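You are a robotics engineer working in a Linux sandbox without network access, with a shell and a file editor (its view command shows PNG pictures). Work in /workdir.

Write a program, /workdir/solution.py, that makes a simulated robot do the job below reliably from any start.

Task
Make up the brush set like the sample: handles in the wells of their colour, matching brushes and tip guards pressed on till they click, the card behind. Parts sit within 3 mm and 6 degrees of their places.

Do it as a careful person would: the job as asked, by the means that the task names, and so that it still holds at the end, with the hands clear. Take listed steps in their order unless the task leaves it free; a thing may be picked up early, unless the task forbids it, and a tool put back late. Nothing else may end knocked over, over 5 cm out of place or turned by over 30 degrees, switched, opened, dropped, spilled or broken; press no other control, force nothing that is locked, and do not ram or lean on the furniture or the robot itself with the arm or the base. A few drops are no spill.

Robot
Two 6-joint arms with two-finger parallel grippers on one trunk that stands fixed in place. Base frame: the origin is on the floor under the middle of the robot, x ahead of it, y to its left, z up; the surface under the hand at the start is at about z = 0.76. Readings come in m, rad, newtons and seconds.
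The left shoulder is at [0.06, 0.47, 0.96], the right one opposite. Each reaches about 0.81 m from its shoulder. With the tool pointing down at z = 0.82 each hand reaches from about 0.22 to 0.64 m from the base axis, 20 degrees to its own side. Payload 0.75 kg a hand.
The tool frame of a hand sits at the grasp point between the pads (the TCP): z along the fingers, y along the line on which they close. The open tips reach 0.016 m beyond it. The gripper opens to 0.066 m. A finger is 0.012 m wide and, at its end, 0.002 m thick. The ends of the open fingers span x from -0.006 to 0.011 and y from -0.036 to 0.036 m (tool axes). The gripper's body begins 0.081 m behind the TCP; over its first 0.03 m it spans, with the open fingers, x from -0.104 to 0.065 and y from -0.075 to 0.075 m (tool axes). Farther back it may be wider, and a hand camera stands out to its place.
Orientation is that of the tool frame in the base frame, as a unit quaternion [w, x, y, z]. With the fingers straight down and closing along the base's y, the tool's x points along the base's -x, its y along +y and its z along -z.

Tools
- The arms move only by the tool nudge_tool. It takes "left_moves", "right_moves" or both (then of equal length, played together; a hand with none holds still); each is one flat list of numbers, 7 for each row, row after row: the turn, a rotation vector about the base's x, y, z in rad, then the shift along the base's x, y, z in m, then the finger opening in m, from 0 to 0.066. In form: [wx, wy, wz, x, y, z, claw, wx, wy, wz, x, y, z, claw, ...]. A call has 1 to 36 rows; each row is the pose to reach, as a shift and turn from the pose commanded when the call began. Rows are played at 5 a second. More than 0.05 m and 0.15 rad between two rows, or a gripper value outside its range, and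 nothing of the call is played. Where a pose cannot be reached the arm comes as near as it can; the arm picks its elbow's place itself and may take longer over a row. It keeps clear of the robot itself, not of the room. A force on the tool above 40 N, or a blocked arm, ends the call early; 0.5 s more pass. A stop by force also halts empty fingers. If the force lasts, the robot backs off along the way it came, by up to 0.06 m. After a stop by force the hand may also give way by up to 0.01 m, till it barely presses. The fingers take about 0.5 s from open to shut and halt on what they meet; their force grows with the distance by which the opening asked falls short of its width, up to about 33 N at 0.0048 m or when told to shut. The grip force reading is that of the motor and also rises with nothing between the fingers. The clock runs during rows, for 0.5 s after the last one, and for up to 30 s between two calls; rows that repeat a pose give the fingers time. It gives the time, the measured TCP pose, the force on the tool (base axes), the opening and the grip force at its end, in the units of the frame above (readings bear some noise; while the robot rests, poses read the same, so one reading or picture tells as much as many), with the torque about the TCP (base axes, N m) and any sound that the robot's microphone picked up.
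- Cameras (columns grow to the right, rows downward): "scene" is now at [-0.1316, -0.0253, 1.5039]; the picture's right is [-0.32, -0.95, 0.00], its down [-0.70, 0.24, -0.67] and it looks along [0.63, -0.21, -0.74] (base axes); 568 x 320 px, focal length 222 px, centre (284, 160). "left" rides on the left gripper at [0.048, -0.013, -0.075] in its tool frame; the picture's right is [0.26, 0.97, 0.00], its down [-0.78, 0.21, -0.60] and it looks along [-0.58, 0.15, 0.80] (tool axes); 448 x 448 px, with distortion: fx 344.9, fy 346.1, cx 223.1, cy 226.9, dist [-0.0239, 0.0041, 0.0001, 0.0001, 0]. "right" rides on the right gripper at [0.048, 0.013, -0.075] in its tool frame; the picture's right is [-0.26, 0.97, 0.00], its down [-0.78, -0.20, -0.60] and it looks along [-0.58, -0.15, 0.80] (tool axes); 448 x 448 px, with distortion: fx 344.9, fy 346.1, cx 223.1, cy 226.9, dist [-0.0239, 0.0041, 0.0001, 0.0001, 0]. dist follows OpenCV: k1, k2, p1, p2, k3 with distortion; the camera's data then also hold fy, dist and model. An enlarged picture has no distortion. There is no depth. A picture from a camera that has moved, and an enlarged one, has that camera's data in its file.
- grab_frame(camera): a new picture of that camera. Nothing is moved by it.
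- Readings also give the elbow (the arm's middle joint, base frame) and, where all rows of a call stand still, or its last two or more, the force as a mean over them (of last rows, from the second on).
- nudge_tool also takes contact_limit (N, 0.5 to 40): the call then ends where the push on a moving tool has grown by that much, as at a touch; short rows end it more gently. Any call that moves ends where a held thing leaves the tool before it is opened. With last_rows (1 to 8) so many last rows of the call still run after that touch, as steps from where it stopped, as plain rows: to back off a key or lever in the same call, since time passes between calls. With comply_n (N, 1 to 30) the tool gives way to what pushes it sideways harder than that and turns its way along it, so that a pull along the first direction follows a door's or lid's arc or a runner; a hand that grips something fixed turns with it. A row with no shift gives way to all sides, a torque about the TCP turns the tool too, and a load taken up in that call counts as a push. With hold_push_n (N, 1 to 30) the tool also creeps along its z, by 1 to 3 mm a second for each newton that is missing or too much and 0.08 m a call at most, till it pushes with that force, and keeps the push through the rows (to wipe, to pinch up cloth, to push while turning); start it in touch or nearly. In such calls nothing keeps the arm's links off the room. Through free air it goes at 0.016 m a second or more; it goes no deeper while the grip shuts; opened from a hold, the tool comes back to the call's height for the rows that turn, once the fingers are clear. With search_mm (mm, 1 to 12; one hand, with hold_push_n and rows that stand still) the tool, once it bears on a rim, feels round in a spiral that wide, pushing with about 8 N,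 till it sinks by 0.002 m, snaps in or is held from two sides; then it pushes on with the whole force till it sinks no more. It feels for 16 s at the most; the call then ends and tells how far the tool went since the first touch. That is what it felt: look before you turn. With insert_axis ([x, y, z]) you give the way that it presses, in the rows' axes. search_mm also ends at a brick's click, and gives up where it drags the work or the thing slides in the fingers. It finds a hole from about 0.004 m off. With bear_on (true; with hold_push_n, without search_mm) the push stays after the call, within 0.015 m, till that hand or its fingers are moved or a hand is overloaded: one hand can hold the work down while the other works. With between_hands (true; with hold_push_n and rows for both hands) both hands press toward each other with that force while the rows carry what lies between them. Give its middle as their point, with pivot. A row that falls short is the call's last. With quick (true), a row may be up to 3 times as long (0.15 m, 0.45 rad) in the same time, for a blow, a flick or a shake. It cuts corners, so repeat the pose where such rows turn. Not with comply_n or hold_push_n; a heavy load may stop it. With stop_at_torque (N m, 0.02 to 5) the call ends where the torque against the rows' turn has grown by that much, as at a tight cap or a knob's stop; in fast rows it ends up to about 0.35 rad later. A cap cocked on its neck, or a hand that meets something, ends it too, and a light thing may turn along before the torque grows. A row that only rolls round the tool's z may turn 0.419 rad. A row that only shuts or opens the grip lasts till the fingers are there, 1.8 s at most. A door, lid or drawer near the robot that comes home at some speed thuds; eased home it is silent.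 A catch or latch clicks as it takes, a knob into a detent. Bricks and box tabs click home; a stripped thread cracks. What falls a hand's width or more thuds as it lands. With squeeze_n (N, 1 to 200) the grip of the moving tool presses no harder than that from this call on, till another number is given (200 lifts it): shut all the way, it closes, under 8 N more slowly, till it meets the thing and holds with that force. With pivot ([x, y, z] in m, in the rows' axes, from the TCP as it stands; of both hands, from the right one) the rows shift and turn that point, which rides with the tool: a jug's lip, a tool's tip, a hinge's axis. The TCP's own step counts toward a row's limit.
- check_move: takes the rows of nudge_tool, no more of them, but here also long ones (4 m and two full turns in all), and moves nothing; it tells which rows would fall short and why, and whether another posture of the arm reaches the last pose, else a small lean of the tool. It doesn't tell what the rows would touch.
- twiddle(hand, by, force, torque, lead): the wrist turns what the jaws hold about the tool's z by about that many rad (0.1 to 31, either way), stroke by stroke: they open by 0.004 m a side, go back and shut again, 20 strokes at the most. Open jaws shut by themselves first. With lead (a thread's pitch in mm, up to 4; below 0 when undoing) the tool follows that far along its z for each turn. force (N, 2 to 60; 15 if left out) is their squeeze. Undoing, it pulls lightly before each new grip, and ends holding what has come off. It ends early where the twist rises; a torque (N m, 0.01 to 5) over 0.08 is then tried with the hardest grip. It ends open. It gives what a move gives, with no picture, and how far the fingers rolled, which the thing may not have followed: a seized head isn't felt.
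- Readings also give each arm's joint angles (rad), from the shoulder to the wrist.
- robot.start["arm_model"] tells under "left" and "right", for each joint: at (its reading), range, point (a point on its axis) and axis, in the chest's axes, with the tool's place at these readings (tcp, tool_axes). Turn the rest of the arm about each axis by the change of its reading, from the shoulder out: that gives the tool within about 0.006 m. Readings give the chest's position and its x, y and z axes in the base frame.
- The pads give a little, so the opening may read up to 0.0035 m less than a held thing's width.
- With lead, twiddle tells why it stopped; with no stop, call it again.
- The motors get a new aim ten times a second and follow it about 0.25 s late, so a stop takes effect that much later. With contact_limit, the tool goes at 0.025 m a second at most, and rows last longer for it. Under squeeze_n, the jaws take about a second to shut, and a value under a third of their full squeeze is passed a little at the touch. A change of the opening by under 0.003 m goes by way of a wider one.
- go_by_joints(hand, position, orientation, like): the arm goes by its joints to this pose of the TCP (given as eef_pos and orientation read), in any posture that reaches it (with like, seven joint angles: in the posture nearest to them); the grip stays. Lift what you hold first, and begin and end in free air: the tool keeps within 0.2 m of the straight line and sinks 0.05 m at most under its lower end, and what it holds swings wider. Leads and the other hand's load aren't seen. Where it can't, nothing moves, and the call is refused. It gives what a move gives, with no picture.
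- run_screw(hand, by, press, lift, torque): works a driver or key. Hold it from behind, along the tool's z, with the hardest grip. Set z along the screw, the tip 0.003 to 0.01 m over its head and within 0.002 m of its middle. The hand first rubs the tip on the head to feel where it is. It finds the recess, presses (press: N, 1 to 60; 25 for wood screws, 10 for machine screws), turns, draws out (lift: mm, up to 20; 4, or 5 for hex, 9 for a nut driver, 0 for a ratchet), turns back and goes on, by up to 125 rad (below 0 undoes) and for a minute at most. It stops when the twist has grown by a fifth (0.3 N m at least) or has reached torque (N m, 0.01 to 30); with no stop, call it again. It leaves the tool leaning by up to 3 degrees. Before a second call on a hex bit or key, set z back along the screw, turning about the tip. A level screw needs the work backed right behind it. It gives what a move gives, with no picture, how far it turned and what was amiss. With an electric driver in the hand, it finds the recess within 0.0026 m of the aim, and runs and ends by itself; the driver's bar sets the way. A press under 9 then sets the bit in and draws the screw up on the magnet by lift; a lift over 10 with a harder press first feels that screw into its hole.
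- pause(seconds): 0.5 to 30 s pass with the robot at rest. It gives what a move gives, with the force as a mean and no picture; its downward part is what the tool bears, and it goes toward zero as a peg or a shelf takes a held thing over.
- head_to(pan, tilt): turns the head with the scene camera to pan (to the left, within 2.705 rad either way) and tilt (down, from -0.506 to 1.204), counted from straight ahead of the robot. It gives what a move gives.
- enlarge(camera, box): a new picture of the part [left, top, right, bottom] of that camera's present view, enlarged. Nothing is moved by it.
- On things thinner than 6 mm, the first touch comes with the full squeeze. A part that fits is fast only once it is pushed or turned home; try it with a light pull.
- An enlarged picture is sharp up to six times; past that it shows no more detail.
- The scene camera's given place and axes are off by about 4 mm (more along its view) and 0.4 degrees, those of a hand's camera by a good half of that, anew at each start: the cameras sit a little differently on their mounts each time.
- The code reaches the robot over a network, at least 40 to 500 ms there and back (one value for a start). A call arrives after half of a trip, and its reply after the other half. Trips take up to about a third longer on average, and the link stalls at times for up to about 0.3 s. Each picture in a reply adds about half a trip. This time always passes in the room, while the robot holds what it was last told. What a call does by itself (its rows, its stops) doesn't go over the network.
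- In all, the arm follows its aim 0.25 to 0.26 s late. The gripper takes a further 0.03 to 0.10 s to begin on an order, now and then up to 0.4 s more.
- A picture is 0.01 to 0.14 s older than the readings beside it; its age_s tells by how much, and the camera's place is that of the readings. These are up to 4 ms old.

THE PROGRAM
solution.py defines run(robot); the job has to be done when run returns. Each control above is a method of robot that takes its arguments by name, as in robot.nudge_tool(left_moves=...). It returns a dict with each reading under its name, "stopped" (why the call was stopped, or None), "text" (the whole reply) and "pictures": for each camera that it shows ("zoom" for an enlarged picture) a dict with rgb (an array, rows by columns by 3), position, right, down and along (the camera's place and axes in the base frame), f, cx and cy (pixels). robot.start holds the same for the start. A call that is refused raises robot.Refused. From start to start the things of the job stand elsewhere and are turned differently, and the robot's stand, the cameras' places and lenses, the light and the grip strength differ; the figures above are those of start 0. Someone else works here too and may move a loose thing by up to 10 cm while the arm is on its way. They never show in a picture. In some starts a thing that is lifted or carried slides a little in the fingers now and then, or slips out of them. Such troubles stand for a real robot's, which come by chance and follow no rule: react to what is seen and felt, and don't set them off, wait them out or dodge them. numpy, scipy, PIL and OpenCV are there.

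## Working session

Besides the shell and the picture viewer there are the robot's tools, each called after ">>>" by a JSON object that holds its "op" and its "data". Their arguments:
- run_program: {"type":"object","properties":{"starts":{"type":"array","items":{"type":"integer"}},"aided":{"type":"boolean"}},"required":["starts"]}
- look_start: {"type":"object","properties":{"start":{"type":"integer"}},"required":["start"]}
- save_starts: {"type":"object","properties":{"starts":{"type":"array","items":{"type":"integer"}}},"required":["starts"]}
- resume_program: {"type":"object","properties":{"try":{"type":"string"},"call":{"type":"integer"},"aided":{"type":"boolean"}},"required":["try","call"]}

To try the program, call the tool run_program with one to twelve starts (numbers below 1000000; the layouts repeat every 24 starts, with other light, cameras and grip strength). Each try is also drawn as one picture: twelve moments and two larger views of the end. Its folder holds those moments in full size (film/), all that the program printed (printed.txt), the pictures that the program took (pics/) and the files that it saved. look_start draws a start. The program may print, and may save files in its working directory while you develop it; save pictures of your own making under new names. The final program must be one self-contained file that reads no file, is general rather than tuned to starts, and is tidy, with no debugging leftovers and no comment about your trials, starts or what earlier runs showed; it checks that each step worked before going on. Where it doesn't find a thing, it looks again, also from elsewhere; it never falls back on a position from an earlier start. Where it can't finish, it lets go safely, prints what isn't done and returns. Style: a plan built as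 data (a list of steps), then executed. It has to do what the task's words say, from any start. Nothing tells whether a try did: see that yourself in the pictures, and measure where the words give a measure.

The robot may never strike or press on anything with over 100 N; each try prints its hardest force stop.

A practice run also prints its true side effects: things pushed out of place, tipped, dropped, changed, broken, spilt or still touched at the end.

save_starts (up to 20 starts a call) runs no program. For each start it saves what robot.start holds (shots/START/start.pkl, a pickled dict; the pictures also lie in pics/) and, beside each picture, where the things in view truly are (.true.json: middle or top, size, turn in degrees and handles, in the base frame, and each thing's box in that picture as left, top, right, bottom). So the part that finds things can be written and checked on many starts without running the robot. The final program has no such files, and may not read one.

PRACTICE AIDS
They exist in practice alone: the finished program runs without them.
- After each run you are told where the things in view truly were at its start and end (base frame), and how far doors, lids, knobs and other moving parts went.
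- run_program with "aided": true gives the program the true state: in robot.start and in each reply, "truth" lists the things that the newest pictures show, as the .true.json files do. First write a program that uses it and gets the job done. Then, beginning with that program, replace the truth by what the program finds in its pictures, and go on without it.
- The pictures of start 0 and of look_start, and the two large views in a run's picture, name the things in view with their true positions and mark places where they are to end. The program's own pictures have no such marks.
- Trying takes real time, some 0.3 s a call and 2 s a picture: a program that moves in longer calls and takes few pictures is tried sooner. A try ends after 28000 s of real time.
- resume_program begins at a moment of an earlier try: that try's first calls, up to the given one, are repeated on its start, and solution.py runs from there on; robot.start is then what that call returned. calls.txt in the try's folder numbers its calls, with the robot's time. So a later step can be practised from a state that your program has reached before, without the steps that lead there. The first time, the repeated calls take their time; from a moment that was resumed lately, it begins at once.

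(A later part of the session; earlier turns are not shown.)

```bash
cd /workdir; cat src/e_parts.py; cat src/f_room.py; sed -n 1,30p src/a_geometry.py
```

```text
# ---------------------------------------------------------------- the parts

# Coloured pieces of each kind as outlines of (height, radius), in mm from the lower end.
OUTLINES = {
    "handle": [[(0, 8.2), (1.8, 10.04), (79, 10.04), (80, 9)]],
    "brush": [[(14, 6.97), (30, 6.97), (32, 5)], [(0, 2.4), (1.5, 3.88), (14, 3.88)]],
    "guard": [[(0, 5.3), (0.8, 6.06), (12.8, 6.06), (16, 2.8)]],
}
STEM = OUTLINES["handle"] + [[(80, 6.97), (96, 6.97), (98, 5)]]          # a handle with its brush on
BRISTLE_RADIUS = {"red": 7, "yellow": 10.5, "green": 14.5, "blue": 18}
PAD_MIDDLE = 2.5 * MM


class Part:
    """A handle, brush or guard: round about its z, with the origin at its lower end."""

    def __init__(self, kind, colour, outlines=None):
        self.kind, self.colour, self.name = kind, colour, f"{colour} {kind}"
        self.pose = self.spread = None
        self.fitted = False
        self.sunk = 0.0          # how much of its lower end a socket hides
        self.doubtful = False    # whether it needs a close look before it is taken
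        self.troubles = 0
        self.not_at = []         # places where a close look did not find it
        self.outlines = [np.array(outline) * MM for outline in outlines or OUTLINES[kind]]
        self.radius = self.outlines[0][:, 1].max()
        self.drums = [(o[0, 0], o[-1, 0], o[:, 1].max()) for o in self.outlines]
        if kind == "brush":
            self.drums += [(0.032, 0.134, 1.5 * MM), (0.06, 0.127, BRISTLE_RADIUS[colour] * MM)]

    def middle(self, pose):
        return carry(pose, UP * sum(self.drums[0][:2]) / 2)

    def solids(self, pose):
        return [(pose @ level(0, 0, (low + high) / 2), (0, 0, (high - low) / 2), radius)
                for low, high, radius in self.drums]

    def spheres(self):
        return np.array([(0, 0, z, radius) for low, high, radius in self.drums
                         for z in np.linspace(low + radius / 2, high - radius / 2,
                                              int((high - low) / 0.012) + 2)])

    def bodies(self, pose):
        """What of the part stands out of its socket, as sets of points."""
        return [carry(pose, np.vstack([circle(radius + MM, (0, 0, z), 12) for z in (max(low, self.sunk), high)]))
                for low, high, radius in self.drums if high > self.sunk]

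    def in_front(self, pose, eye, target):
        """Its bodies that may hide a point from an eye."""
        return [body for body in self.bodies(pose) if norm(body.mean(0) - eye) < norm(target - eye) + 0.005]

    def surround(self, pose, margin):
        """Points around the coloured pieces, to frame a picture."""
        return np.vstack([carry(pose, circle(r + margin, (0, 0, z + dz), 8))
                          for outline in self.outlines for z, r in outline for dz in (-margin, margin)])

    def hulls(self, pic, pose, above=0.0):
        """For each coloured piece, the points of its border in a picture, going clockwise."""
        out = []
        for outline in self.outlines:
            if outline[-1, 0] > above:
                points = np.vstack([circle(r, (0, 0, max(z, above))) for z, r in outline])
                pixels = pic.project(carry(pose, points)).astype(np.float32)
                order = cv2.convexHull(pixels, returnPoints=False)[:, 0]
                out.append((points[order], pixels[order]))
        return out

    def borders(self, above=0.0):
        def borders(pic, pose):
            hulls, out = self.hulls(pic, pose, above), []
            for points, pixels in hulls:
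                lengths = np.linalg.norm(np.roll(pixels, -1, 0) - pixels, axis=1)
                done = np.r_[0, np.cumsum(lengths)]
                marks = np.linspace(0, done[-1], int(np.clip(done[-1] / 3, 24, 160)))
                path = np.array([np.interp(marks, done, np.r_[c, c[0]]) for c in points.T]).T
                keep = path[:-1, 2] > (above + 0.5 * MM if above else -1)
                for other in (other for _, other in hulls if other is not pixels):
                    keep &= [cv2.pointPolygonTest(other, (float(u), float(v)), True) < -2
                             for u, v in pic.project(carry(pose, path[:-1]))]
                out.append((self.colour, path[:-1][keep], path[1:][keep]))
            return out
        return borders


class Card:
    """The card: x along its lower edge from the middle, z up, and its print toward -y."""

    kind, colour, name, radius = "card", None, "card", 1.5 * MM
    LOW, HIGH, BAND = (-0.085, -0.0015, 0), (0.085, 0.0015, 0.115), 0.0815

    def __init__(self):
        self.pose = self.spread = None
        self.fitted, self.sunk, self.troubles = False, 0.014, 0

    def corners(self, above=0.0):
        return np.array([(x, y, z) for x in (self.LOW[0], self.HIGH[0]) for y in (self.LOW[1], self.HIGH[1])
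                         for z in (above, self.HIGH[2])])

    def solids(self, pose):
        return [box(pose, self.LOW, self.HIGH)]

    def spheres(self):
        """They reach below its lower edge, as it may slide down in the fingers."""
        return np.array([(x, 0, z, 3 * MM) for x in np.linspace(-0.083, 0.083, 13)
                         for z in np.linspace(-0.02, 0.113, 8)])

    def in_front(self, pose, eye, target):
        between = np.prod(carry(inverse(pose), [eye, target])[:, 1]) < 0
        return [carry(pose, self.corners(self.sunk))] if between else []

    def surround(self, pose, margin):
        return carry(pose, self.corners() + np.sign(self.corners() - (0, 0, 0.05)) * margin)

    def borders(self, sides=True):
        """Its outline in a picture, or just its top, and the lower edge of its band."""
        def borders(pic, pose):
            corners = self.corners(self.sunk)
            order = cv2.convexHull(pic.project(carry(pose, corners)).astype(np.float32), returnPoints=False)[:, 0]
            lines = [(a, b) for a, b in zip(corners[order], corners[np.roll(order, -1)])
                     if norm(b - a) > 0.01 and (max if sides else min)(a[2], b[2]) > self.BAND]
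            face = np.copysign(self.HIGH[1], carry(inverse(pose), pic.pose[:3, 3])[1])
            lines.append([np.array([x, face, self.BAND]) for x in (self.LOW[0], self.HIGH[0])])
            paths = [np.linspace(a, b, int(norm(b - a) / 0.003)) for a, b in lines]
            return [(None, np.vstack([p[:-1] for p in paths]), np.vstack([p[1:] for p in paths]))]
        return borders


# ---------------------------------------------------------------- keeping clear

def hand_spheres(opening):
    """Spheres (x, y, z, radius) that fill the hand and the wrist, in the tool frame."""
    out = []
    for z in np.linspace(14.5, -72, 13):
        radius = min(1 + (16 - z) / 6, 12)
        half = min(5.5 + (16 - z) * 0.355, 29.5 if z > -60 else 20) - radius
        out += [(PAD_MIDDLE / MM + across * half, side * (opening / MM / 2 + radius), z, radius)
                for across in (-1, 0, 1) for side in (-1, 1)]
    out += [(x, y, -91, 13) for x in (-9, 9) for y in range(-65, 66, 13)]
    out += [(54, y, -87, 14) for y in (-12, 12)] + [(32, 0, -90, 12), (-45, 0, -128, 18)]
    out += [(x, y, z, 20) for x, z in ((-92, -114), (-73, -124)) for y in (-8, 8)]
    out += [(-12, 0, -120, 30), (0, 0, -160, 36), (0, 0, -200, 38)]
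    return np.array(out) * MM


def finger_bodies(tool, width):
    """Corners of what a hand's camera sees of the two fingers."""
    corners = np.array([(x, width / MM / 2 + y, z) for z, xs, ys in
                        ((16, (-3, 8), (0, 2)), (-52, (-28, 31), (3, 24))) for x in xs for y in ys]) * MM
    return [carry(tool, corners * (1, side, 1)) for side in (-1, 1)]


def hand_bodies(tool):
    """Corners of the parts of a hand behind its fingers."""
    boxes = (((-20, 20), (-78, 78), (-104, -78)), ((-112, -30), (-28, 28), (-146, -94)),
             ((20, 68), (-26, 26), (-102, -73)), ((-40, 36), (-38, 38), (-240, -100)))
    return [carry(tool, np.array([(x, y, z) for x in xs for y in ys for z in zs]) * MM) for xs, ys, zs in boxes]


def box(pose, low, high):
    low, high = np.array(low, float), np.array(high, float)
    return pose @ level(*(low + high) / 2), (high - low) / 2, 0.0


def rod(start, end, radius):
    axes = turn(turn_between(UP, end - start))
    return frame(axes, (start + end) / 2), (0, 0, norm(end - start) / 2), radius


def gaps(solids, centres, radii):
    """For each set of spheres, the least distance to solids (pose, half sizes, rounding)."""
    least = np.full(len(centres), 1.0)
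    for pose, half, rounding in solids:
        beyond = np.abs((centres - pose[:3, 3]) @ pose[:3, :3]) - half
        level_gap = np.hypot(np.maximum(beyond[..., 0], 0), np.maximum(beyond[..., 1], 0)) - rounding
        gap = np.hypot(np.maximum(level_gap, 0), np.maximum(beyond[..., 2], 0))
        inside = np.minimum(np.maximum(beyond[..., 2], beyond[..., :2].max(-1) - rounding), 0)
        least = np.minimum(least, (gap + inside - radii).min(-1))
    return least


def clearance(arm, postures, solids, opening, load=None):
    """The gap between the solids and an arm, with the spheres that it carries, in each posture."""
    elbow, wrist, tool = arm.chain(np.atleast_2d(postures))
    spheres = hand_spheres(opening) if load is None else np.vstack([hand_spheres(opening), load])
    centres = spheres[:, :3] @ tool[:, :3, :3].transpose(0, 2, 1) + tool[:, None, :3, 3]
    forearm = wrist[:, None] + (elbow - wrist)[:, None] * np.linspace(0.15, 0.9, 6)[:, None]
    return gaps(solids, np.concatenate([centres, forearm], 1), np.r_[spheres[:, 3], [0.036] * 6])


def strain(arm, q):
    """How awkward a posture is: stretched, folded, near a joint's end or with a straight wrist."""
    reach = arm.chain(q)[1] - arm.shoulder
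    read = q - arm.offsets
    to_end = np.minimum(read - arm.limits[:, 0], arm.limits[:, 1] - read).min()
    return (max(0, (norm(reach) - 0.55) / 0.03) ** 2 + max(0, (0.17 - norm(reach[:2])) / 0.04) ** 2
            + max(0, (0.6 - abs(q[4])) / 0.25) ** 2 + max(0, (0.25 - to_end) / 0.15) ** 2
            + 0.1 * q[3] ** 2 + 0.05 * q[5] ** 2)


def stances(arm, tools, solids, opening, back, rise):
    """Rates tool poses at which to take or leave a thing.

    The hand has to get there from back along its fingers and from straight above. Returns
    (cost, index of the pose, posture) for those that will do, the best first.
    """
    found = []
    for index, tool in enumerate(tools):
        for q in arm.postures(tool):
            way = [q] + [arm.posture_near(shifted(tool, by * share), q)
                         for by in (-tool[:3, 2] * back, UP * rise) for share in (0.5, 1)]
            if all(p is not None and np.abs(p - q).max() < 1.0 and abs(p[4]) > 0.25 for p in way):
                found.append((index, way))
    if not found:
        return []
    ways = np.vstack([way for _, way in found])
    flat = [pose[2, 3] + half[2] < STAND_TOP + MM and pose[2, 2] > 0.9 for pose, half, _ in solids]
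    below, beside = (clearance(arm, ways, [s for s, f in zip(solids, flat) if f == wanted], opening)
                     .reshape(-1, 5).min(1) for wanted in (True, False))
    out = [(max(strain(arm, q) for q in way) + max(0, (0.022 - gap) / 0.008) ** 2, index, way[0])
           for (index, way), low, gap in zip(found, below, beside) if low > 0 and gap > 3 * MM]
    return sorted(out, key=lambda stance: stance[0])


def route(arm, start, goal, solids, opening, load, margin):
    """Postures that lead from start to goal clear of the solids, if possible by twice the margin."""
    ends = arm.forward(np.array([start, goal]))[:, :3, 3]
    at_ends = clearance(arm, [start, goal], solids, opening, load) - 1.5 * MM
    berths = {}

    def berth(a, b):
        """The least gap on the way between two postures, but for what the two ends make unavoidable."""
        key = frozenset((a.tobytes(), b.tobytes()))
        if key not in berths:
            way, least = np.linspace(a, b, int(np.abs(b - a).max() / 0.025) + 2), 1.0
            away = np.linalg.norm(arm.forward(way)[:, None, :3, 3] - ends, axis=-1)
            unavoidable = (at_ends + 0.2 * np.maximum(away - 0.01, 0)).min(1)
            for k in (2, 0, 4, 1, 3):
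                if k < len(way) and least >= margin:
                    gap = clearance(arm, way[k::5], solids, opening, load)
                    least = gap[gap < unavoidable[k::5]].min(initial=least)
            berths[key] = least
        return berths[key]

    def clear(*way, by=margin):
        return all(berth(a, b) >= by for a, b in zip(way, way[1:]))

    def escapes(q):
        tool, out = arm.forward(q), [[q]]
        inward = unit((arm.shoulder - tool[:3, 3]) * [1, 1, 0])
        for way in (UP, unit(UP - tool[:3, 2]), unit(2 * UP + inward), unit(2 * UP - inward)):
            chain = [q]
            for length in (0.03, 0.06, 0.1, 0.15, 0.21, 0.28):
                following = arm.posture_near(shifted(tool, way * length), chain[-1])
                if following is None:
                    break
                chain = chain + [following]
                out.append(chain)
        return out

    def length(way):
        return (np.abs(np.diff(way, axis=0)) * [3, 3, 3, 1, 1, 1]).max(1).sum()

    outs, ins = ([way for way in escapes(q) if clear(*way)] for q in (start, goal))
    ways = [out + into[::-1] for out in outs for into in ins]
    high = np.array([(start[0] + goal[0]) / 2, -0.3, 1.6, 0, 0.9, 0])
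    ways += [out + [high] + into[::-1] for out in outs[::2] for into in ins[::2]]
    ways.sort(key=length)
    for by, choice in ((2 * margin, ways[:200]), (margin, ways)):
        for way in choice:
            if clear(*way, by=by):
                return way[1:]
    dice = np.random.default_rng(0)
    for grown, other in [(outs, ins), (ins, outs)] * 150:
        way = grown[dice.integers(len(grown))]
        q = way[-1] + (high - way[-1]) * dice.uniform(0, 0.3) + dice.normal(0, (0.15, 0.12, 0.12, 0.4, 0.4, 0.4))
        if arm.allows(q) and strain(arm, np.r_[q[:4], 1, 0]) < 4 and clear(way[-1], q):
            grown.append(way + [q])
            for rest in sorted(other, key=lambda rest: length([q, rest[-1]]))[:2]:
                if clear(q, rest[-1]):
                    whole = grown[-1] + rest[::-1]
                    return (whole if grown is outs else whole[::-1])[1:]
    return None


import copy
from collections import namedtuple
from contextlib import suppress

import numpy as np
import cv2
from scipy.optimize import least_squares
from scipy.spatial.transform import Rotation

MM = 0.001
DEG = np.pi / 180
UP = np.array([0.0, 0.0, 1.0])
UNITS = np.repeat([MM, DEG], 3)


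class Setback(Exception):
    """A step did not work out and may be tried again."""


class Stopped(Setback):
    """An arm did not get to the end of its move."""


# ---------------------------------------------------------------- geometry

def norm(v):
    return float(np.linalg.norm(v))


def unit(v):
```

```bash
cd /workdir; cat src/h_find.py; cat dev/build.py; cat dev/stats.py; cat dev/devjob.py; ls dev runs | head -120
```

```text
# ---------------------------------------------------------------- finding things

BENCH_LOW, BENCH_HIGH = np.array([0.22, -0.7]), np.array([0.58, 0.4])      # where the hands can work
SOCKET = {"handle": (0.013, 0.015), "brush": (0.015, 0.01), "card": (0.014, None)}      # depth, outer radius


def on_bench(point, margin=0.0):
    return bool(np.all((point[:2] > BENCH_LOW - margin) & (point[:2] < BENCH_HIGH + margin)))


def upright(pose):
    return pose[2, 2] > 0.9


def grid(low, high, step, z):
    xs, ys = (np.arange(a, b, step) for a, b in zip(low, high))
    return np.stack(np.meshgrid(xs, ys, [z], indexing="ij"), -1)[:, :, 0]


def colour_share(pic, colour, points):
    """The share of some points, along the last axis but one, that show a colour."""
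    pixels = pic.project(points)
    return (pic.at(pic.mask(colour), pixels) & np.all((pixels >= 0) & (pixels < pic.size), -1)).mean(-1)


def find_stand(pic, filled):
    """The pose at which rings, and handles in the filled wells, show best; with a score up to 4."""
    step, votes = 3 * MM, {}
    shown = pic.at_height([(0, 0), pic.size * (0, 1), pic.size * (1, 0), pic.size], STAND_TOP)[:, :2]
    places = grid(np.maximum(shown.min(0), BENCH_LOW) - 0.075, np.minimum(shown.max(0), BENCH_HIGH - 0.02) + 0.075,
                  step, STAND_TOP)
    for colour in COLOURS:
        marks = circle(0.014, (0, 0, 0), 12)
        if colour in filled:
            marks = np.vstack([marks, np.linspace(UP * 0.005, UP * 0.05, 12)])
        vote = colour_share(pic, colour, places[:, :, None] + marks)
        vote -= colour_share(pic, colour, places[:, :, None] + circle(0.023, (0, 0, 0), 12))
        votes[colour] = cv2.GaussianBlur(vote, (0, 0), 0.7)
    edge, best = int(0.075 / step), (0.0, None)
    for yaw in np.arange(0, 360, 2) * DEG:
        total = sum(np.roll(votes[colour], -np.round(about(2, yaw) @ WELLS[colour] / step)[:2].astype(int), (0, 1))
                    for colour in COLOURS)[edge:-edge, edge:-edge]
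        if total.max() > best[0]:
            best = total.max(), level(*places[edge:-edge, edge:-edge].reshape(-1, 3)[total.argmax()], yaw)
    return best


class Patch:
    """A patch of one colour in a picture."""

    def __init__(self, pic, outline):
        self.pic, margin = pic, int(np.ptp(outline, axis=0).max())
        self.corner = np.maximum(outline.min(0) - margin, 0)
        far = outline.max(0) + margin
        self.free = pic.covered[self.corner[1]:far[1], self.corner[0]:far[0]] == 0
        self.shape = cv2.fillPoly(np.zeros(self.free.shape, np.uint8), [outline - self.corner], 1)
        self.middle = np.argwhere(self.shape).mean(0)[::-1] + self.corner

    def match(self, pose, silhouette):
        """Slides a pose, on the level, till its silhouette lies on the patch. Gives the overlap and the pose."""
        centre = np.vstack([points for points, _ in silhouette(pose)]).mean(0)
        aim = self.middle
        for _ in range(2):
            there = carry(pose, centre)
            pose = shifted(pose, self.pic.at_height(aim, there[2]) - there)
            drawn = np.zeros_like(self.shape)
            for _, pixels in silhouette(pose):
                cv2.fillConvexPoly(drawn, np.int32((pixels - self.corner) * 16), 1, shift=4)
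            drawn *= self.free
            if not drawn.any():
                return 0.0, pose
            aim = aim + self.middle - np.argwhere(drawn).mean(0)[::-1] - self.corner
        return (drawn & self.shape).sum() / (drawn | self.shape).sum(), pose


def patches(pic, colour, least, most):
    """The patches of a colour on the bench whose area lies between two sizes in square mm."""
    mask = cv2.morphologyEx(np.uint8(pic.mask(colour) & (pic.covered == 0)), cv2.MORPH_CLOSE, np.ones((3, 3)))
    for contour in cv2.findContours(mask, cv2.RETR_EXTERNAL, cv2.CHAIN_APPROX_NONE)[0]:
        outline = contour[:, 0]
        place = pic.at_height(outline.mean(0), BOARD + (0.1 if colour is None else 0.02))
        if (least < cv2.contourArea(contour) / (pic.scale(place) * MM) ** 2 < most and on_bench(place, 0.03)
                and outline.min() > 0 and np.all(outline.max(0) < pic.size - 1)):
            yield Patch(pic, outline)


def bristly(pic, part, pose):
    """How much of the place where a brush has its bristles is grey and rough, from 0 to 1."""
    radius = 0.5 * BRISTLE_RADIUS[part.colour] * MM
    points = carry(pose, np.vstack([circle(radius, (0, 0, z), 6) for z in np.linspace(0.063, 0.124, 12)]))
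    steps = np.stack(np.meshgrid(*[np.arange(-2, 3)] * 2), -1).reshape(-1, 2)
    rgb = pic.sample(pic.project(points)[:, None] + steps * max(1, MM * pic.scale(points[0])))
    light, mean = rgb.mean(-1), rgb.mean(1)
    rough = light.std(1) / (light.mean(1) + 10) > 0.035
    return float((rough & (np.ptp(mean, axis=1) < 0.25 * mean.max(1))).mean())


def groove(pic, pose):
    """How dark the line is that a handle has near its top."""
    facing = np.arctan2(*carry(inverse(pose), pic.pose[:3, 3])[1::-1]) + np.linspace(-0.7, 0.7, 15)
    points = [[(0.01 * np.cos(a), 0.01 * np.sin(a), z) for a in facing] for z in np.linspace(0.056, 0.064, 41)]
    light = pic.sample(pic.project(carry(pose, points))).mean((1, 2))
    return float(1 - light.min() / np.median(light))


def lying(part, yaw):
    """A part that lies on the board with its top toward yaw; bristles prop a brush up."""
    pitch = (BRISTLE_RADIUS[part.colour] - 4) / 2 * DEG if part.kind == "brush" else 0.0
    return frame(about(2, yaw) @ about(1, np.pi / 2 - pitch), (0, 0, BOARD + part.radius - 0.015 * pitch))


def explain(patch, part):
    """The way that a part would best rest to show as a patch: (score, pose, what a socket hides)."""
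    def rated(pose, sunk, bonus):
        overlap, pose = patch.match(pose, lambda at: part.hulls(patch.pic, at, sunk))
        if part.kind == "brush":
            overlap += min(bristly(patch.pic, part, pose), 0.8) - 0.7
        return overlap + bonus - (not on_bench(pose[:3, 3])), pose, sunk

    depths = {"handle": (SOCKET["handle"][0], 0.0), "brush": (SOCKET["brush"][0],), "guard": (0.0,)}[part.kind]
    found = [rated(level(0, 0, BOARD), sunk, 0.06) for sunk in depths]
    best = 0.0
    for turns in (np.arange(0, 360, 15), (-5, 0, 5), (-2, 0, 2)):
        best, down = max(((yaw, rated(lying(part, yaw), 0.0, 0.0)) for yaw in best + np.array(turns) * DEG),
                         key=lambda tried: tried[1][0])
    return max(found + [down], key=lambda way: way[0])


def seen_spread(pic, part, pose):
    """How unsure a pose is that comes from a patch: it may rest on the table as well as on a board."""
    ray = unit(pose[:3, 3] - pic.pose[:3, 3])
    spread = spread_of(2 * MM, (0.7 if upright(pose) else 7) * DEG)
    spread[:3, :3] += np.outer(ray, ray) * (7 * MM) ** 2
    lever = np.eye(6)
    lever[:3, 3:] = np.cross(np.eye(3), pose[:3, 2] * part.drums[0][1] / 2)
    return lever @ spread @ lever.T


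def looks_printed(pic, pose):
    """Whether a card's place shows light letters on a dark band, and a light sheet below that."""
    def light(low, high):
        points = [[(x, 0, z) for x in np.linspace(-0.07, 0.07, 60)] for z in np.linspace(low, high, 10)]
        return pic.sample(pic.project(carry(pose, points))).mean(-1)

    band = light(0.088, 0.109)
    dark = np.percentile(band, 25)
    return 0.2 < (band > 1.6 * dark).mean() < 0.65 and np.median(light(0.055, 0.075)) > 1.7 * dark


def has_handles(pic, pose):
    """Whether handles stand in front of a card as they do in a finished set, such as the sample."""
    marks = np.linspace(UP * 0.04, UP * 0.07, 6) + (0, -SLOT_Y, 0) + grid((-0.012,) * 2, (0.013,) * 2, 3 * MM, 0)[:, :, None]
    return sum(colour_share(pic, colour, carry(pose, marks + WELLS[colour])) for colour in COLOURS).max() > 3


def find_cards(pic, card):
    """The poses of the cards that stand on a board by themselves."""
    band = card.corners(card.BAND)

    def silhouette(pose):
        pixels = pic.project(carry(pose, band)).astype(np.float32)
        return [(band, cv2.convexHull(pixels)[:, 0])]

    for patch in patches(pic, None, 1200, 8000):
        facing = np.arctan2(*pic.rays(patch.middle)[1::-1]) - np.pi / 2
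        overlap, pose = max((patch.match(level(0, 0, BOARD, facing + yaw * DEG), silhouette)
                             for yaw in range(-70, 71, 2)), key=lambda tried: tried[0])
        if overlap > 0.56 and on_bench(pose[:3, 3]) and looks_printed(pic, pose) and not has_handles(pic, pose):
            yield pose


def bare_spots(pic, low, high):
    """Places within an area round which a picture shows nothing but a plain surface."""
    places = grid(low - 0.022, high + 0.022, 2 * MM, BOARD)
    pixels = pic.project(places)
    view = cv2.GaussianBlur(np.log(pic.sample(pixels) + 12), (0, 0), 1.0)
    slope = np.sqrt(sum((cv2.Sobel(view, cv2.CV_32F, *order) / 8) ** 2 for order in ((1, 0), (0, 1))).sum(-1))
    light = view.mean(-1)
    odd = (slope > 0.05) | (light < np.percentile(light, 70) - 0.45) | ~pic.shows(pixels)
    room = cv2.distanceTransform(np.pad(np.uint8(~odd), 1), cv2.DIST_L2, 5)[1:-1, 1:-1] * 2 * MM
    return places[room > 0.02], room[room > 0.02]


import ast,glob,sys
HOOKS={'note','state','drawn','trace'}
src='\n'.join(open(f).read().strip('\n')+'\n\n' for f in sorted(glob.glob('/workdir/src/[a-y]_*.py'))).rstrip('\n')+'\n'
if 'dev' in sys.argv:
    src+='\n'+open('/workdir/dev/hooks.py').read()+''.join(open(f).read() for f in sys.argv[2:])
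else:
    lines=src.split('\n'); drop=set()
    for n in ast.walk(ast.parse(src)):
        if isinstance(n,ast.Expr) and isinstance(n.value,ast.Call) and getattr(n.value.func,'attr','') in HOOKS: drop|=set(range(n.lineno-1,n.end_lineno))
        if isinstance(n,ast.FunctionDef) and n.name in HOOKS: drop|=set(range(n.lineno-1,n.end_lineno+1))
    drop|={i for i,l in enumerate(lines) if l.endswith('# dev')}
    src='\n'.join(l for i,l in enumerate(lines) if i not in drop)
compile(src,'solution.py','exec'); open('/workdir/solution.py','w').write(src); print(src.count('\n'),'lines')
import sys,glob,re
for d in sorted(glob.glob('/workdir/runs/'+sys.argv[1]+'_start*')):
    out={'handle':[],'brush':[],'guard':[]}; n=w=0; last=None; offs=[]; tr=[]
    for l in open(d+'/log.txt'):
        if ' plan ' in l: n=w=0
        if '  over ' in l: n+=1
        if ' watch ' in l: w+=1
        m=re.search(r'fitted (\w+) (\w+)',l)
        if m: out[m[2]].append('%d'%n+('w%d'%w if w else ''))
        if 'TROUBLE' in l: tr.append(l.split('TROUBLE')[1].split('@')[0].strip().replace('the ',''))
    print(d.split('/')[-1],*[' '.join(v)+' |' for v in out.values()],l.split()[0],'; '.join('%s x%d'%(t,tr.count(t)) for t in dict.fromkeys(tr))[:200])
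from core import *
exec(open('/workdir/dev/hooks.py').read().replace('def print(','def print_('))
def loadraw(f):
    d,pose,label=pickle.load(open(f,'rb')); pic=Picture.__new__(Picture); pic.__dict__.update(d)
    pic.rgb=cv2.imdecode(d['rgb'],-1); pic.covered=cv2.imdecode(d['covered'],-1); pic.values=pic.rgb.astype(np.float32); return pic,pose,label
class A(Arm):
    joints=property(lambda s:s.target); pose=property(lambda s:s.forward(s.target)); width=property(lambda s:2*s.held[0].radius-MM if s.held else .066)
def offline(n,upto=()):
    j=BaseJob(Fake(n)); T=truth(n); j.calibrated=True
    for a in j.arms.values(): a.target=PARK; a.__class__=A
    for k,t in T.items():
        if k in NAMES:
            p=j.parts[NAMES[k]]; p.pose=level(*t['centre'][:2],BOARD); p.sunk={'handle':.013,'brush':.015,'guard':0}[p.kind]
    t=T['empty brush stand']; j.stand=level(*t['centre'][:2],STAND_TOP,t['yaw']*DEG)@level(0,-.011,0)
    t=T['header card']; j.card.pose=level(*t['centre'][:2],BOARD,t['yaw']*DEG); j.note_fixtures()
    for kind in upto:
        for c in COLOURS: p=j.parts[kind,c]; p.pose=j.seat(p); p.fitted=True; p.sunk=HIDDEN_WHEN_FITTED[kind]
    return j
def loadck(f,start=None):
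    m=sys.modules['<run_path>']=types.ModuleType('<run_path>'); m.__dict__.update(globals())
    d,st,_=pickle.load(open(f,'rb')); j=BaseJob.__new__(BaseJob); j.__dict__.update(d); j.link=Link(types.SimpleNamespace(start=st))
    for a in j.arms.values(): a.link=j.link; a.__class__=A
    j.note=lambda *w:print(*map(fmt,w)); return j
dev:
__pycache__
a.txt
b.txt
build.py
cal.pkl
colstat.py
core.py
devjob.py
ed.py
ex.py
ex2.py
ex3.py
ex4.py
hooks.py
kin.py
lay2.py
lg.sh
old_j_job.txt
old_k_card.txt
refit.py
stats.py
t1.py
t10.py
t11.py
t12.py
t13.py
t14.py
t15.py
t16.py
t17.py
t18.py
t19.py
t2.py
t20.py
t21.py
t22.py
t23.py
t24.py
t25.py
t26.py
t27.py
t28.py
t29.py
t3.py
t30.py
t31.py
t32.py
t33.py
t34.py
t35.py
t36.py
t37.py
t38.py
t39.py
t4.py
t40.py
t41.py
t42.py
t43.py
t44.py
t5.py
t6.py
t7.py
t8.py
t9.py
tile.py
vis0.py

runs:
002_start1
004_start0
005_start0
006_start0
006_start1
006_start4
007_start0
007_start1
007_start2
007_start3
007_start4
007_start5
007_start6
007_start7
007_start8
008_start0
009_start0
010_start0
010_start3
010_start5
010_start7
011_start0
011_start3
011_start5
011_start7
012_start0
012_start3
012_start5
012_start7
013_start5
014_start5
015_start5
016_start11
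016_start13
016_start17
016_start4
017_start0
017_start1
017_start13
017_start17
018_start26
018_start27
018_start28
018_start29
018_start30
018_start31
018_start33
018_start41
019_start32
019_start34
```

```bash
cd /workdir; cat dev/hooks.py; for s in 43 46 47; do echo == $s; grep -n -A60 "plan card" runs/021_start$s/log.txt | cut -c1-190 | head -70; done
```

```text
import os,sys,types,pickle,glob,re,traceback,time
NAMES={'thin nylon brush':('brush','red'),'slim nylon brush':('brush','yellow'),'medium nylon brush':('brush','green'),'thick nylon brush':('brush','blue')}
for c in COLOURS: NAMES[c+' handle']=('handle',c); NAMES[c+' tip guard']=('guard',c)
def fmt(x):
    if isinstance(x,np.ndarray): return '['+','.join(('%.4f' if x.size==3 and .7<x[2]<1.2 and abs(x[:2]).max()<.8 and x[0]>.15 else '%.1f')%v for v in x.ravel())+']'
    if isinstance(x,(float,np.floating)): return '%.4g'%x
    return str(x)
BaseJob=Job
class Job(BaseJob):
    def __init__(s,robot):
        f=robot.start['time_s']>1 and find_checkpoint(robot)
        if f:
            register(); d,start,clicks=pickle.load(open(f,'rb')); s.__dict__.update(d)
            s.link=Link(robot); s.link.start=start; s.link.clicks=clicks
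            for a in s.arms.values(): a.link=s.link
        else: BaseJob.__init__(s,robot); s.calls=0
        s.logf=open('log.txt','w'); s.n=0; os.makedirs('fits',exist_ok=True); os.makedirs('raw',exist_ok=True)
        inner=s.link.call; globals()['JOB']=s
        def call(name,**a):
            s.calls+=1; r=inner(name,**a)
            extra=[l for l in r['text'].split('\n') if not l.startswith(('left_','right_','chest','head pan','time_s','left joints','right joints','truth'))]
            if name not in('enlarge','grab_frame','head_to') and (r.get('stopped') or any(extra)): s.note('  >',name,r.get('stopped'),' | '.join(extra)[:300])
            return r
        s.link.call=call; s.link.trace=s.note
    def note(s,*w): sys.modules['builtins'].print('%6.1f #%d'%(s.link.reply['time_s'],s.calls),*[fmt(x) for x in w],file=s.logf,flush=True)
    def drawn(s,pic,pose,borders,label):
        s.n+=1; k=2
        im=cv2.resize(pic.rgb,None,fx=k,fy=k,interpolation=cv2.INTER_CUBIC)
        for c in cv2.findContours(pic.covered,cv2.RETR_EXTERNAL,cv2.CHAIN_APPROX_SIMPLE)[0]: cv2.polylines(im,[c*k],True,(255,0,255),1)
        if borders:
          for _,a,b in borders(pic,pose):
            for p in np.clip((pic.project(carry(pose,a))+.5)*k-.5,-9999,9999): cv2.circle(im,(int(p[0]*16),int(p[1]*16)),16,(255,255,255),-1,cv2.LINE_AA,4)
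        cv2.putText(im,f'{s.n} #{s.calls} {label}',(5,40),0,.8,(0,255,255),2)
        cv2.imwrite(f'fits/{s.n:03d}_{s.calls}.jpg',im[...,::-1])
        d=dict(pic.__dict__); d.pop('values'); d['masks']={}; d['rgb']=cv2.imencode('.png',d['rgb'])[1]; d['covered']=cv2.imencode('.png',d['covered'])[1]
        pickle.dump((d,pose,label),open(f'raw/{s.n:03d}_{s.calls}.pkl','wb'))
    def state(s,a,tag):
        x=''
        if a.held and s.near_seat(a.held[0],a.pose@a.held[1],.05): x='off '+fmt(((a.pose@a.held[1])[:3,3]-s.mouth(a.held[0])[:3,3])/MM+0.0001)
        s.note(' ',tag,'e',twist_to(a.forward(a.target),a.pose)[:3]/MM,'w%.1f'%(a.width/MM),'F',np.array(a.reading('contact_force')),x)
    def checkpoint(s):
        register(); link=s.link; keep={k:s.__dict__.pop(k) for k in('logf','link')}
        for a in s.arms.values(): a.link=None
        pickle.dump((s.__dict__,link.start,link.clicks),open(f'ck_{s.calls}.pkl','wb'))
        s.__dict__.update(keep)
        for a in s.arms.values(): a.link=link
        s.note('CHECKPOINT')
    def survey(s): s.checkpoint(); s.note('SURVEY'); BaseJob.survey(s)
    def choose(s,parts): s.checkpoint(); return BaseJob.choose(s,parts)
    def slot_card(s,arm): s.checkpoint(); return BaseJob.slot_card(s,arm)
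def register():
    m=sys.modules[Arm.__module__]=types.ModuleType(Arm.__module__); m.__dict__.update(globals())
def print(*w):
    tb=sys.exc_info()[2]
    JOB.note('TROUBLE',*w,'@',tb and '>'.join(f.name for f in traceback.extract_tb(tb)[1:]))
    sys.modules['builtins'].print(*[str(x)[:70] for x in w])
def find_checkpoint(robot):
    for f in sorted(glob.glob('/workdir/runs/*/ck_*.pkl'),reverse=True):
        n=int(re.findall(r'ck_(\d+)',f)[0])
        try: T=[float(l.split()[0]) for l in open(os.path.dirname(f)+'/log.txt') if f'#{n} CHECKPOINT' in l]
        except OSError: continue
        if T and abs(T[0]-robot.start['time_s'])<2 and os.path.dirname(f).split('_start')[1]==os.getcwd().split('_start')[1] and f>'/workdir/runs/017':
            register(); d=pickle.load(open(f,'rb'))[0]
            if all(abs(a.target-a.offsets-np.array(robot.start[a.side+'_joint angles'])[JOINTS]).max()<.05 for a in d['arms'].values()): return f
    raise RuntimeError('no checkpoint')
== 43
397: 769.2 #397 plan card 2.143 [0.7,0.5,1.6,-0.6,1.5,2.4]
398- 780.9 #399 card [0.4267,-0.3778,0.7684] [1.0,1.2,-0.6,0.1,-0.3,-4.2]
399- 794.1 #402 settle right 0 [0.3,0.4,0.2] [-1.9,3.0,-7.3,4.9,0.9,-2.1] [0.0,0.0,0.0,0.0,0.0,0.0] [-1.0,-1.0,-1.0,1.0,1.0,-1.0]
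400- 795.4 #403   at e [0.4,0.3,1.4] w21.9 F [0.6,1.1,1.5] 
401- 797.0 #404   shut e [0.4,0.2,0.5] w1.8 F [-0.5,1.7,5.1] 
402- 798.6 #405   up e [0.0,1.2,-0.2] w1.8 F [1.2,0.6,-4.3] 
403- 800.0 #406 CHECKPOINT
404- 806.7 #408 set [-0.6,-1.7,0.1,0.0,-0.1,0.4] 0.4703
405- 817.2 #410 set [1.4,-0.5,-0.2,-0.1,-0.3,0.3] 0.6343
406- 817.2 #411 set [-2.3,0.1,0.5,0.0,0.1,0.0] 0.1134
407- 817.2 #411 TROUBLE the stand is not where it was @ fit_card>slot_card>slot_card>match_views>fit_set
408- 821.1 #413 CHECKPOINT
409- 821.1 #413 SURVEY
410- 840.4 #421 stand score 1.858
411- 840.4 #422 set [-2.2,2.6,0.9,0.2,0.2,0.0] 0.4768
412- 840.4 #423 shows red handle 1
413- 840.4 #423 shows yellow handle 0.5
414- 840.4 #423 shows green handle 0.5
415- 840.4 #423 shows blue handle 0.5
416- 840.4 #423 shows red brush 1
417- 840.4 #423 shows yellow brush 0.5
418- 840.4 #423 shows green brush 0.5
419- 840.4 #423 shows blue brush 0.5
420- 840.4 #423 shows red guard 1
421- 840.4 #423 shows yellow guard 1
422- 840.4 #423 shows green guard 1
423- 840.4 #423 shows blue guard 0.5
424- 840.4 #423 spots [0.3520,-0.0060,0.7690] [0.3160,-0.0020,0.7690] [0.3880,-0.0080,0.7690] [0.3260,0.0620,0.7690] [0.4240,-0.0060,0.7690]
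425- 840.4 #423 CHECKPOINT
426- 852.9 #425 set [-0.4,-2.9,0.2,-0.0,0.2,-0.1] 0.4651
427- 868.6 #428 set [1.9,-2.4,-0.5,-0.1,-0.2,-0.1] 0.6227
428- 868.6 #429 set [-1.7,-1.1,0.4,0.1,0.1,0.1] 0.1499
429- 868.6 #429 TROUBLE the stand is not where it was @ fit_card>slot_card>slot_card>match_views>fit_set
430- 872.6 #431 CHECKPOINT
431- 872.6 #431 SURVEY
432- 892.4 #439 stand score 1.865
433- 892.4 #440 set [-2.2,2.5,0.9,0.1,0.2,0.1] 0.4794
434- 892.4 #441 shows red handle 1
435- 892.4 #441 shows yellow handle 0.5
436- 892.4 #441 shows green handle 0.5
437- 892.4 #441 shows blue handle 0.5
438- 892.4 #441 shows red brush 1
439- 892.4 #441 shows yellow brush 0.5
440- 892.4 #441 shows green brush 0.5
441- 892.4 #441 shows blue brush 0.5
442- 892.4 #441 shows red guard 1
443- 892.4 #441 shows yellow guard 1
444- 892.4 #441 shows green guard 1
445- 892.4 #441 shows blue guard 0.5
446- 892.4 #441 spots [0.3520,-0.0060,0.7690] [0.3880,-0.0080,0.7690] [0.3240,0.0620,0.7690] [0.4240,-0.0060,0.7690] [0.4580,0.0040,0.7690]
447- 892.4 #441 CHECKPOINT
448- 905.8 #443 set [-0.6,-3.2,-0.1,0.1,0.1,0.0] 0.4729
449- 922.1 #446 set [2.0,-2.6,-0.5,-0.0,-0.2,-0.1] 0.6408
450- 922.1 #447 set [-1.9,-0.4,0.5,0.1,0.2,0.1] 0.1005
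451- 922.1 #447 TROUBLE the stand is not where it was @ fit_card>slot_card>slot_card>match_views>fit_set
452- 937.0 #451 settle right 0 [-0.5,1.5,1.8] [3.1,-2.9,-2.4,-0.1,2.5,-0.5] [0.0,0.0,0.0,0.0,0.0,0.0] [-1.0,-1.0,-1.0,-1.0,1.0,-1.0]
453- 938.9 #452 settle right 1 [-0.4,0.5,0.0] [0.1,-0.9,-0.4,1.9,-4.5,1.5] [-2.2,2.0,1.1,-0.4,-1.8,0.4] [-1.0,-1.0,-1.0,-1.0,1.0,-1.0]
454- 940.7 #453   > nudge_tool stopped in row 5 (right hand): the force on the tool changed by as much as was asked; the commanded pose now lies on the row's line, as far along as the tool g
455- 946.6 #457 CHECKPOINT
456- 946.6 #457 SURVEY
457- 959.9 #464 stand score 1.876
== 46
369: 619.6 #368 plan card 3.039 [0.7,0.6,1.5,-0.6,1.6,2.4]
370- 630.2 #370 card [0.4443,-0.3631,0.7686] [3.9,4.1,-0.4,0.1,0.2,-4.9]
371- 642.5 #373 settle right 0 [0.2,2.2,0.2] [1.1,3.0,-9.0,7.5,-0.4,-1.9] [0.0,0.0,0.0,0.0,0.0,0.0] [-1.0,-1.0,-1.0,-1.0,1.0,-1.0]
372- 644.3 #374 settle right 1 [-0.9,0.8,-0.5] [1.1,-2.0,4.0,2.5,-7.4,5.1] [-0.4,-0.9,4.7,-4.4,-0.7,0.6] [-1.0,-1.0,-1.0,-1.0,1.0,-1.0]
373- 645.4 #375   at e [-0.6,1.1,-0.2] w22.1 F [1.1,0.6,2.8] 
374- 646.8 #376   shut e [-0.7,0.8,-0.8] w2.1 F [-1.1,-0.4,3.4] 
375- 648.2 #377   up e [-1.2,1.1,-2.9] w1.8 F [-0.1,0.2,-4.5] 
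376- 649.3 #378 CHECKPOINT
377- 656.6 #380 set [0.7,-1.6,0.0,0.2,0.1,-0.3] 0.8063
378- 681.5 #383 set [-0.3,-0.1,1.2,-0.3,0.2,-0.3] 0.6592
379- 681.5 #384 set [0.1,-1.4,-0.4,-0.0,-0.2,0.1] 0.2408
380- 681.5 #384 TROUBLE the stand is not where it was @ fit_card>slot_card>slot_card>match_views>fit_set
381- 684.2 #386 CHECKPOINT
382- 684.2 #386 SURVEY
383- 701.7 #394 stand score 3.187
384- 701.7 #395 set [-0.8,0.2,0.4,0.4,-0.2,0.2] 0.6632
385- 701.7 #396 shows red handle 1
386- 701.7 #396 shows yellow handle 1
387- 701.7 #396 shows green handle 1
388- 701.7 #396 shows blue handle 1
389- 701.7 #396 shows red brush 1
390- 701.7 #396 shows yellow brush 1
391- 701.7 #396 shows green brush 1
392- 701.7 #396 shows blue brush 1
393- 701.7 #396 shows red guard 0.5
394- 701.7 #396 shows yellow guard 1
395- 701.7 #396 shows green guard 1
396- 701.7 #396 shows blue guard 1
397- 701.7 #396 spots [0.3900,0.0280,0.7690] [0.3780,0.0920,0.7690] [0.4020,0.1180,0.7690]
398- 701.7 #396 CHECKPOINT
399- 713.3 #398 set [0.8,-1.3,-1.1,0.4,-0.1,0.0] 0.8141
400- 723.2 #401 set [0.2,-0.6,0.2,-0.2,0.1,-0.1] 0.6247
401- 723.2 #402 set [0.9,-0.9,-0.9,0.2,-0.2,0.2] 0.2487
402- 723.2 #402 TROUBLE the stand is not where it was @ fit_card>slot_card>slot_card>match_views>fit_set
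403- 725.9 #404 CHECKPOINT
404- 725.9 #404 SURVEY
405- 743.7 #412 stand score 3.205
406- 743.7 #413 set [-1.1,0.7,0.3,0.5,-0.3,0.3] 0.6573
407- 743.7 #414 shows red handle 1
408- 743.7 #414 shows yellow handle 1
409- 743.7 #414 shows green handle 1
410- 743.7 #414 shows blue handle 1
411- 743.7 #414 shows red brush 1
412- 743.7 #414 shows yellow brush 1
413- 743.7 #414 shows green brush 1
414- 743.7 #414 shows blue brush 1
415- 743.7 #414 shows red guard 0.5
416- 743.7 #414 shows yellow guard 1
417- 743.7 #414 shows green guard 1
418- 743.7 #414 shows blue guard 1
419- 743.7 #414 spots [0.3880,0.0280,0.7690] [0.3780,0.0920,0.7690] [0.4020,0.1180,0.7690]
420- 743.7 #414 CHECKPOINT
421- 755.6 #416 set [0.4,-0.7,-1.2,0.5,-0.1,0.2] 0.799
422- 765.7 #419 set [0.1,-0.1,0.1,0.0,-0.0,0.0] 0.606
423- 765.7 #420 set [0.7,-0.8,-0.9,0.2,-0.1,0.1] 0.2245
424- 765.7 #420 TROUBLE the stand is not where it was @ fit_card>slot_card>slot_card>match_views>fit_set
425- 787.6 #425 settle right 0 [0.6,2.7,1.6] [3.1,-2.0,-6.7,0.5,-2.4,1.9] [0.0,0.0,0.0,0.0,0.0,0.0] [-1.0,-1.0,-1.0,-1.0,1.0,-1.0]
426- 789.4 #426 settle right 1 [0.4,-0.0,-0.1] [-1.9,0.0,-1.7,1.5,-3.4,-3.1] [-2.7,1.3,2.6,0.4,1.4,-2.1] [-1.0,-1.0,-1.0,-1.0,1.0,-1.0]
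427- 791.0 #427   > nudge_tool stopped in row 5 (right hand): the force on the tool changed by as much as was asked; the commanded pose now lies on the row's line, as far along as the tool g
428- 796.1 #431 CHECKPOINT
429- 796.1 #431 SURVEY
== 47
395: 708.8 #405 plan card 2.588 [0.6,0.7,1.3,-0.6,1.6,2.3]
396- 721.9 #407 card [0.4949,-0.4026,0.7681] [0.9,-2.7,-0.9,0.1,0.1,-4.4]
397- 734.9 #410 settle right 0 [-0.5,1.4,1.4] [-0.4,-8.7,5.3,7.3,-8.6,3.5] [0.0,0.0,0.0,0.0,0.0,0.0] [-1.0,-1.0,-1.0,-1.0,1.0,-1.0]
398- 736.8 #411 settle right 1 [0.1,-0.8,-0.4] [-0.4,3.3,-1.7,-1.7,2.4,-1.5] [-0.4,4.9,-2.5,-4.6,3.6,-2.3] [-1.0,-1.0,-1.0,-1.0,1.0,-1.0]
399- 738.1 #412   at e [0.5581,0.4930,1.0124] w21.9 F [0.2,0.8,1.8] 
400- 739.5 #413   shut e [0.7,0.2,0.2] w1.8 F [5.0,3.2,6.4] 
401- 741.0 #414   up e [0.2,1.4,-3.3] w1.8 F [-0.1,0.4,-4.5] 
402- 742.3 #415 CHECKPOINT
403- 748.6 #417 set [1.5,0.4,-0.0,0.1,-0.0,-0.6] 0.4605
404- 762.3 #420 set [-1.0,0.0,0.2,0.8,-0.1,0.1] 0.4881
405- 762.3 #421 set [2.6,-2.3,0.2,0.1,0.3,-0.2] 0.1263
406- 762.3 #421 TROUBLE the stand is not where it was @ fit_card>slot_card>slot_card>match_views>fit_set
407- 765.8 #423 CHECKPOINT
408- 765.8 #423 SURVEY
409- 782.4 #430 stand score 3.151
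410- 782.4 #431 set [1.6,-0.6,0.3,-0.9,-0.1,0.0] 0.7168
411- 782.4 #432 shows red handle 1
412- 782.4 #432 shows yellow handle 1
413- 782.4 #432 shows green handle 1
414- 782.4 #432 shows blue handle 1
415- 782.4 #432 shows red brush 1
416- 782.4 #432 shows yellow brush 1
417- 782.4 #432 shows green brush 1
418- 782.4 #432 shows blue brush 1
419- 782.4 #432 shows red guard 1
420- 782.4 #432 shows yellow guard 1
421- 782.4 #432 shows green guard 1
422- 782.4 #432 shows blue guard 0.5
423- 782.4 #432 spots [0.3240,-0.0360,0.7690] [0.3880,-0.0320,0.7690] [0.3240,-0.0720,0.7690] [0.3980,0.0440,0.7690] [0.4240,-0.0320,0.7690]
424- 782.4 #432 CHECKPOINT
425- 793.8 #434 set [2.4,0.2,0.0,-0.0,0.1,-0.8] 0.4724
426- 806.2 #437 set [-1.2,0.9,0.5,0.4,0.2,-0.1] 0.4723
427- 806.2 #438 set [3.7,-1.7,0.2,0.1,0.2,-0.2] 0.1234
428- 806.2 #438 TROUBLE the stand is not where it was @ fit_card>slot_card>slot_card>match_views>fit_set
429- 809.8 #440 CHECKPOINT
430- 809.8 #440 SURVEY
431- 828.0 #448 stand score 3.121
432- 828.0 #449 set [2.5,-1.4,0.3,-1.3,-0.3,0.0] 0.7062
433- 828.0 #450 shows red handle 1
434- 828.0 #450 shows yellow handle 1
435- 828.0 #450 shows green handle 1
436- 828.0 #450 shows blue handle 1
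437- 828.0 #450 shows red brush 1
438- 828.0 #450 shows yellow brush 1
439- 828.0 #450 shows green brush 1
440- 828.0 #450 shows blue brush 1
441- 828.0 #450 shows red guard 1
442- 828.0 #450 shows yellow guard 1
443- 828.0 #450 shows green guard 1
444- 828.0 #450 shows blue guard 0.5
445- 828.0 #450 spots [0.3240,-0.0360,0.7690] [0.3900,-0.0320,0.7690] [0.3980,0.0480,0.7690] [0.4260,-0.0320,0.7690] [0.3980,0.0840,0.7690]
446- 828.0 #450 CHECKPOINT
447- 839.5 #452 set [0.9,1.7,0.1,0.1,0.2,-0.4] 0.4816
448- 851.2 #454 set [-1.1,0.3,-0.3,0.6,-0.1,0.2] 0.504
449- 851.2 #455 set [2.1,-1.4,0.2,0.1,0.4,-0.1] 0.1395
450- 851.2 #455 TROUBLE the stand is not where it was @ fit_card>slot_card>slot_card>match_views>fit_set
451- 868.0 #460 settle right 0 [0.3,1.6,1.7] [-0.4,-5.4,0.0,8.4,-8.1,0.8] [0.0,0.0,0.0,0.0,0.0,0.0] [-1.0,-1.0,-1.0,-1.0,1.0,-1.0]
452- 869.8 #461 settle right 1 [-0.4,-0.3,-0.6] [-0.4,1.6,0.0,-0.6,-1.1,-0.2] [-0.1,3.5,0.7,-4.5,2.4,-0.9] [-1.0,-1.0,-1.0,-1.0,1.0,-1.0]
453- 871.4 #462   > nudge_tool stopped in row 4 (right hand): the force on the tool changed by as much as was asked; the commanded pose now lies on the row's line, as far along as the tool g
454- 876.8 #466 CHECKPOINT
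455- 876.8 #466 SURVEY
--
471: 889.3 #475 plan card 2.657 [0.6,0.7,1.3,-0.6,1.6,2.3]
472- 902.6 #477 card [0.4937,-0.4024,0.7683] [4.2,-3.5,-0.7,0.1,-1.8,-4.4]
473- 915.8 #480 settle right 0 [-1.7,0.5,-2.5] [-0.7,-0.6,10.1,7.0,-10.3,4.2] [0.0,0.0,0.0,0.0,0.0,0.0] [-1.0,-1.0,-1.0,-1.0,1.0,-1.0]
474- 917.6 #481 settle right 1 [0.7,1.9,2.7] [1.3,-0.6,-8.9,5.0,2.7,-2.8] [-0.8,0.9,-5.9,-3.1,4.6,-3.9] [-1.0,-1.0,-1.0,-1.0,1.0,-1.0]
475- 919.5 #482 settle right 2 [0.4,0.8,1.6] [1.3,-0.6,-5.9,0.0,2.7,1.2] [-1.0,1.4,-2.9,-4.6,3.0,-3.2] [-1.0,-1.0,-1.0,-1.0,1.0,-1.0]
476- 920.8 #483   at e [-0.3,0.3,2.0] w21.9 F [0.6,0.1,2.7] 
477- 922.2 #484   shut e [0.5,0.7,1.3] w1.8 F [3.3,1.6,3.6] 
478- 923.7 #485   up e [-1.2,0.3,-0.9] w1.8 F [0.9,0.1,-3.6] 
```

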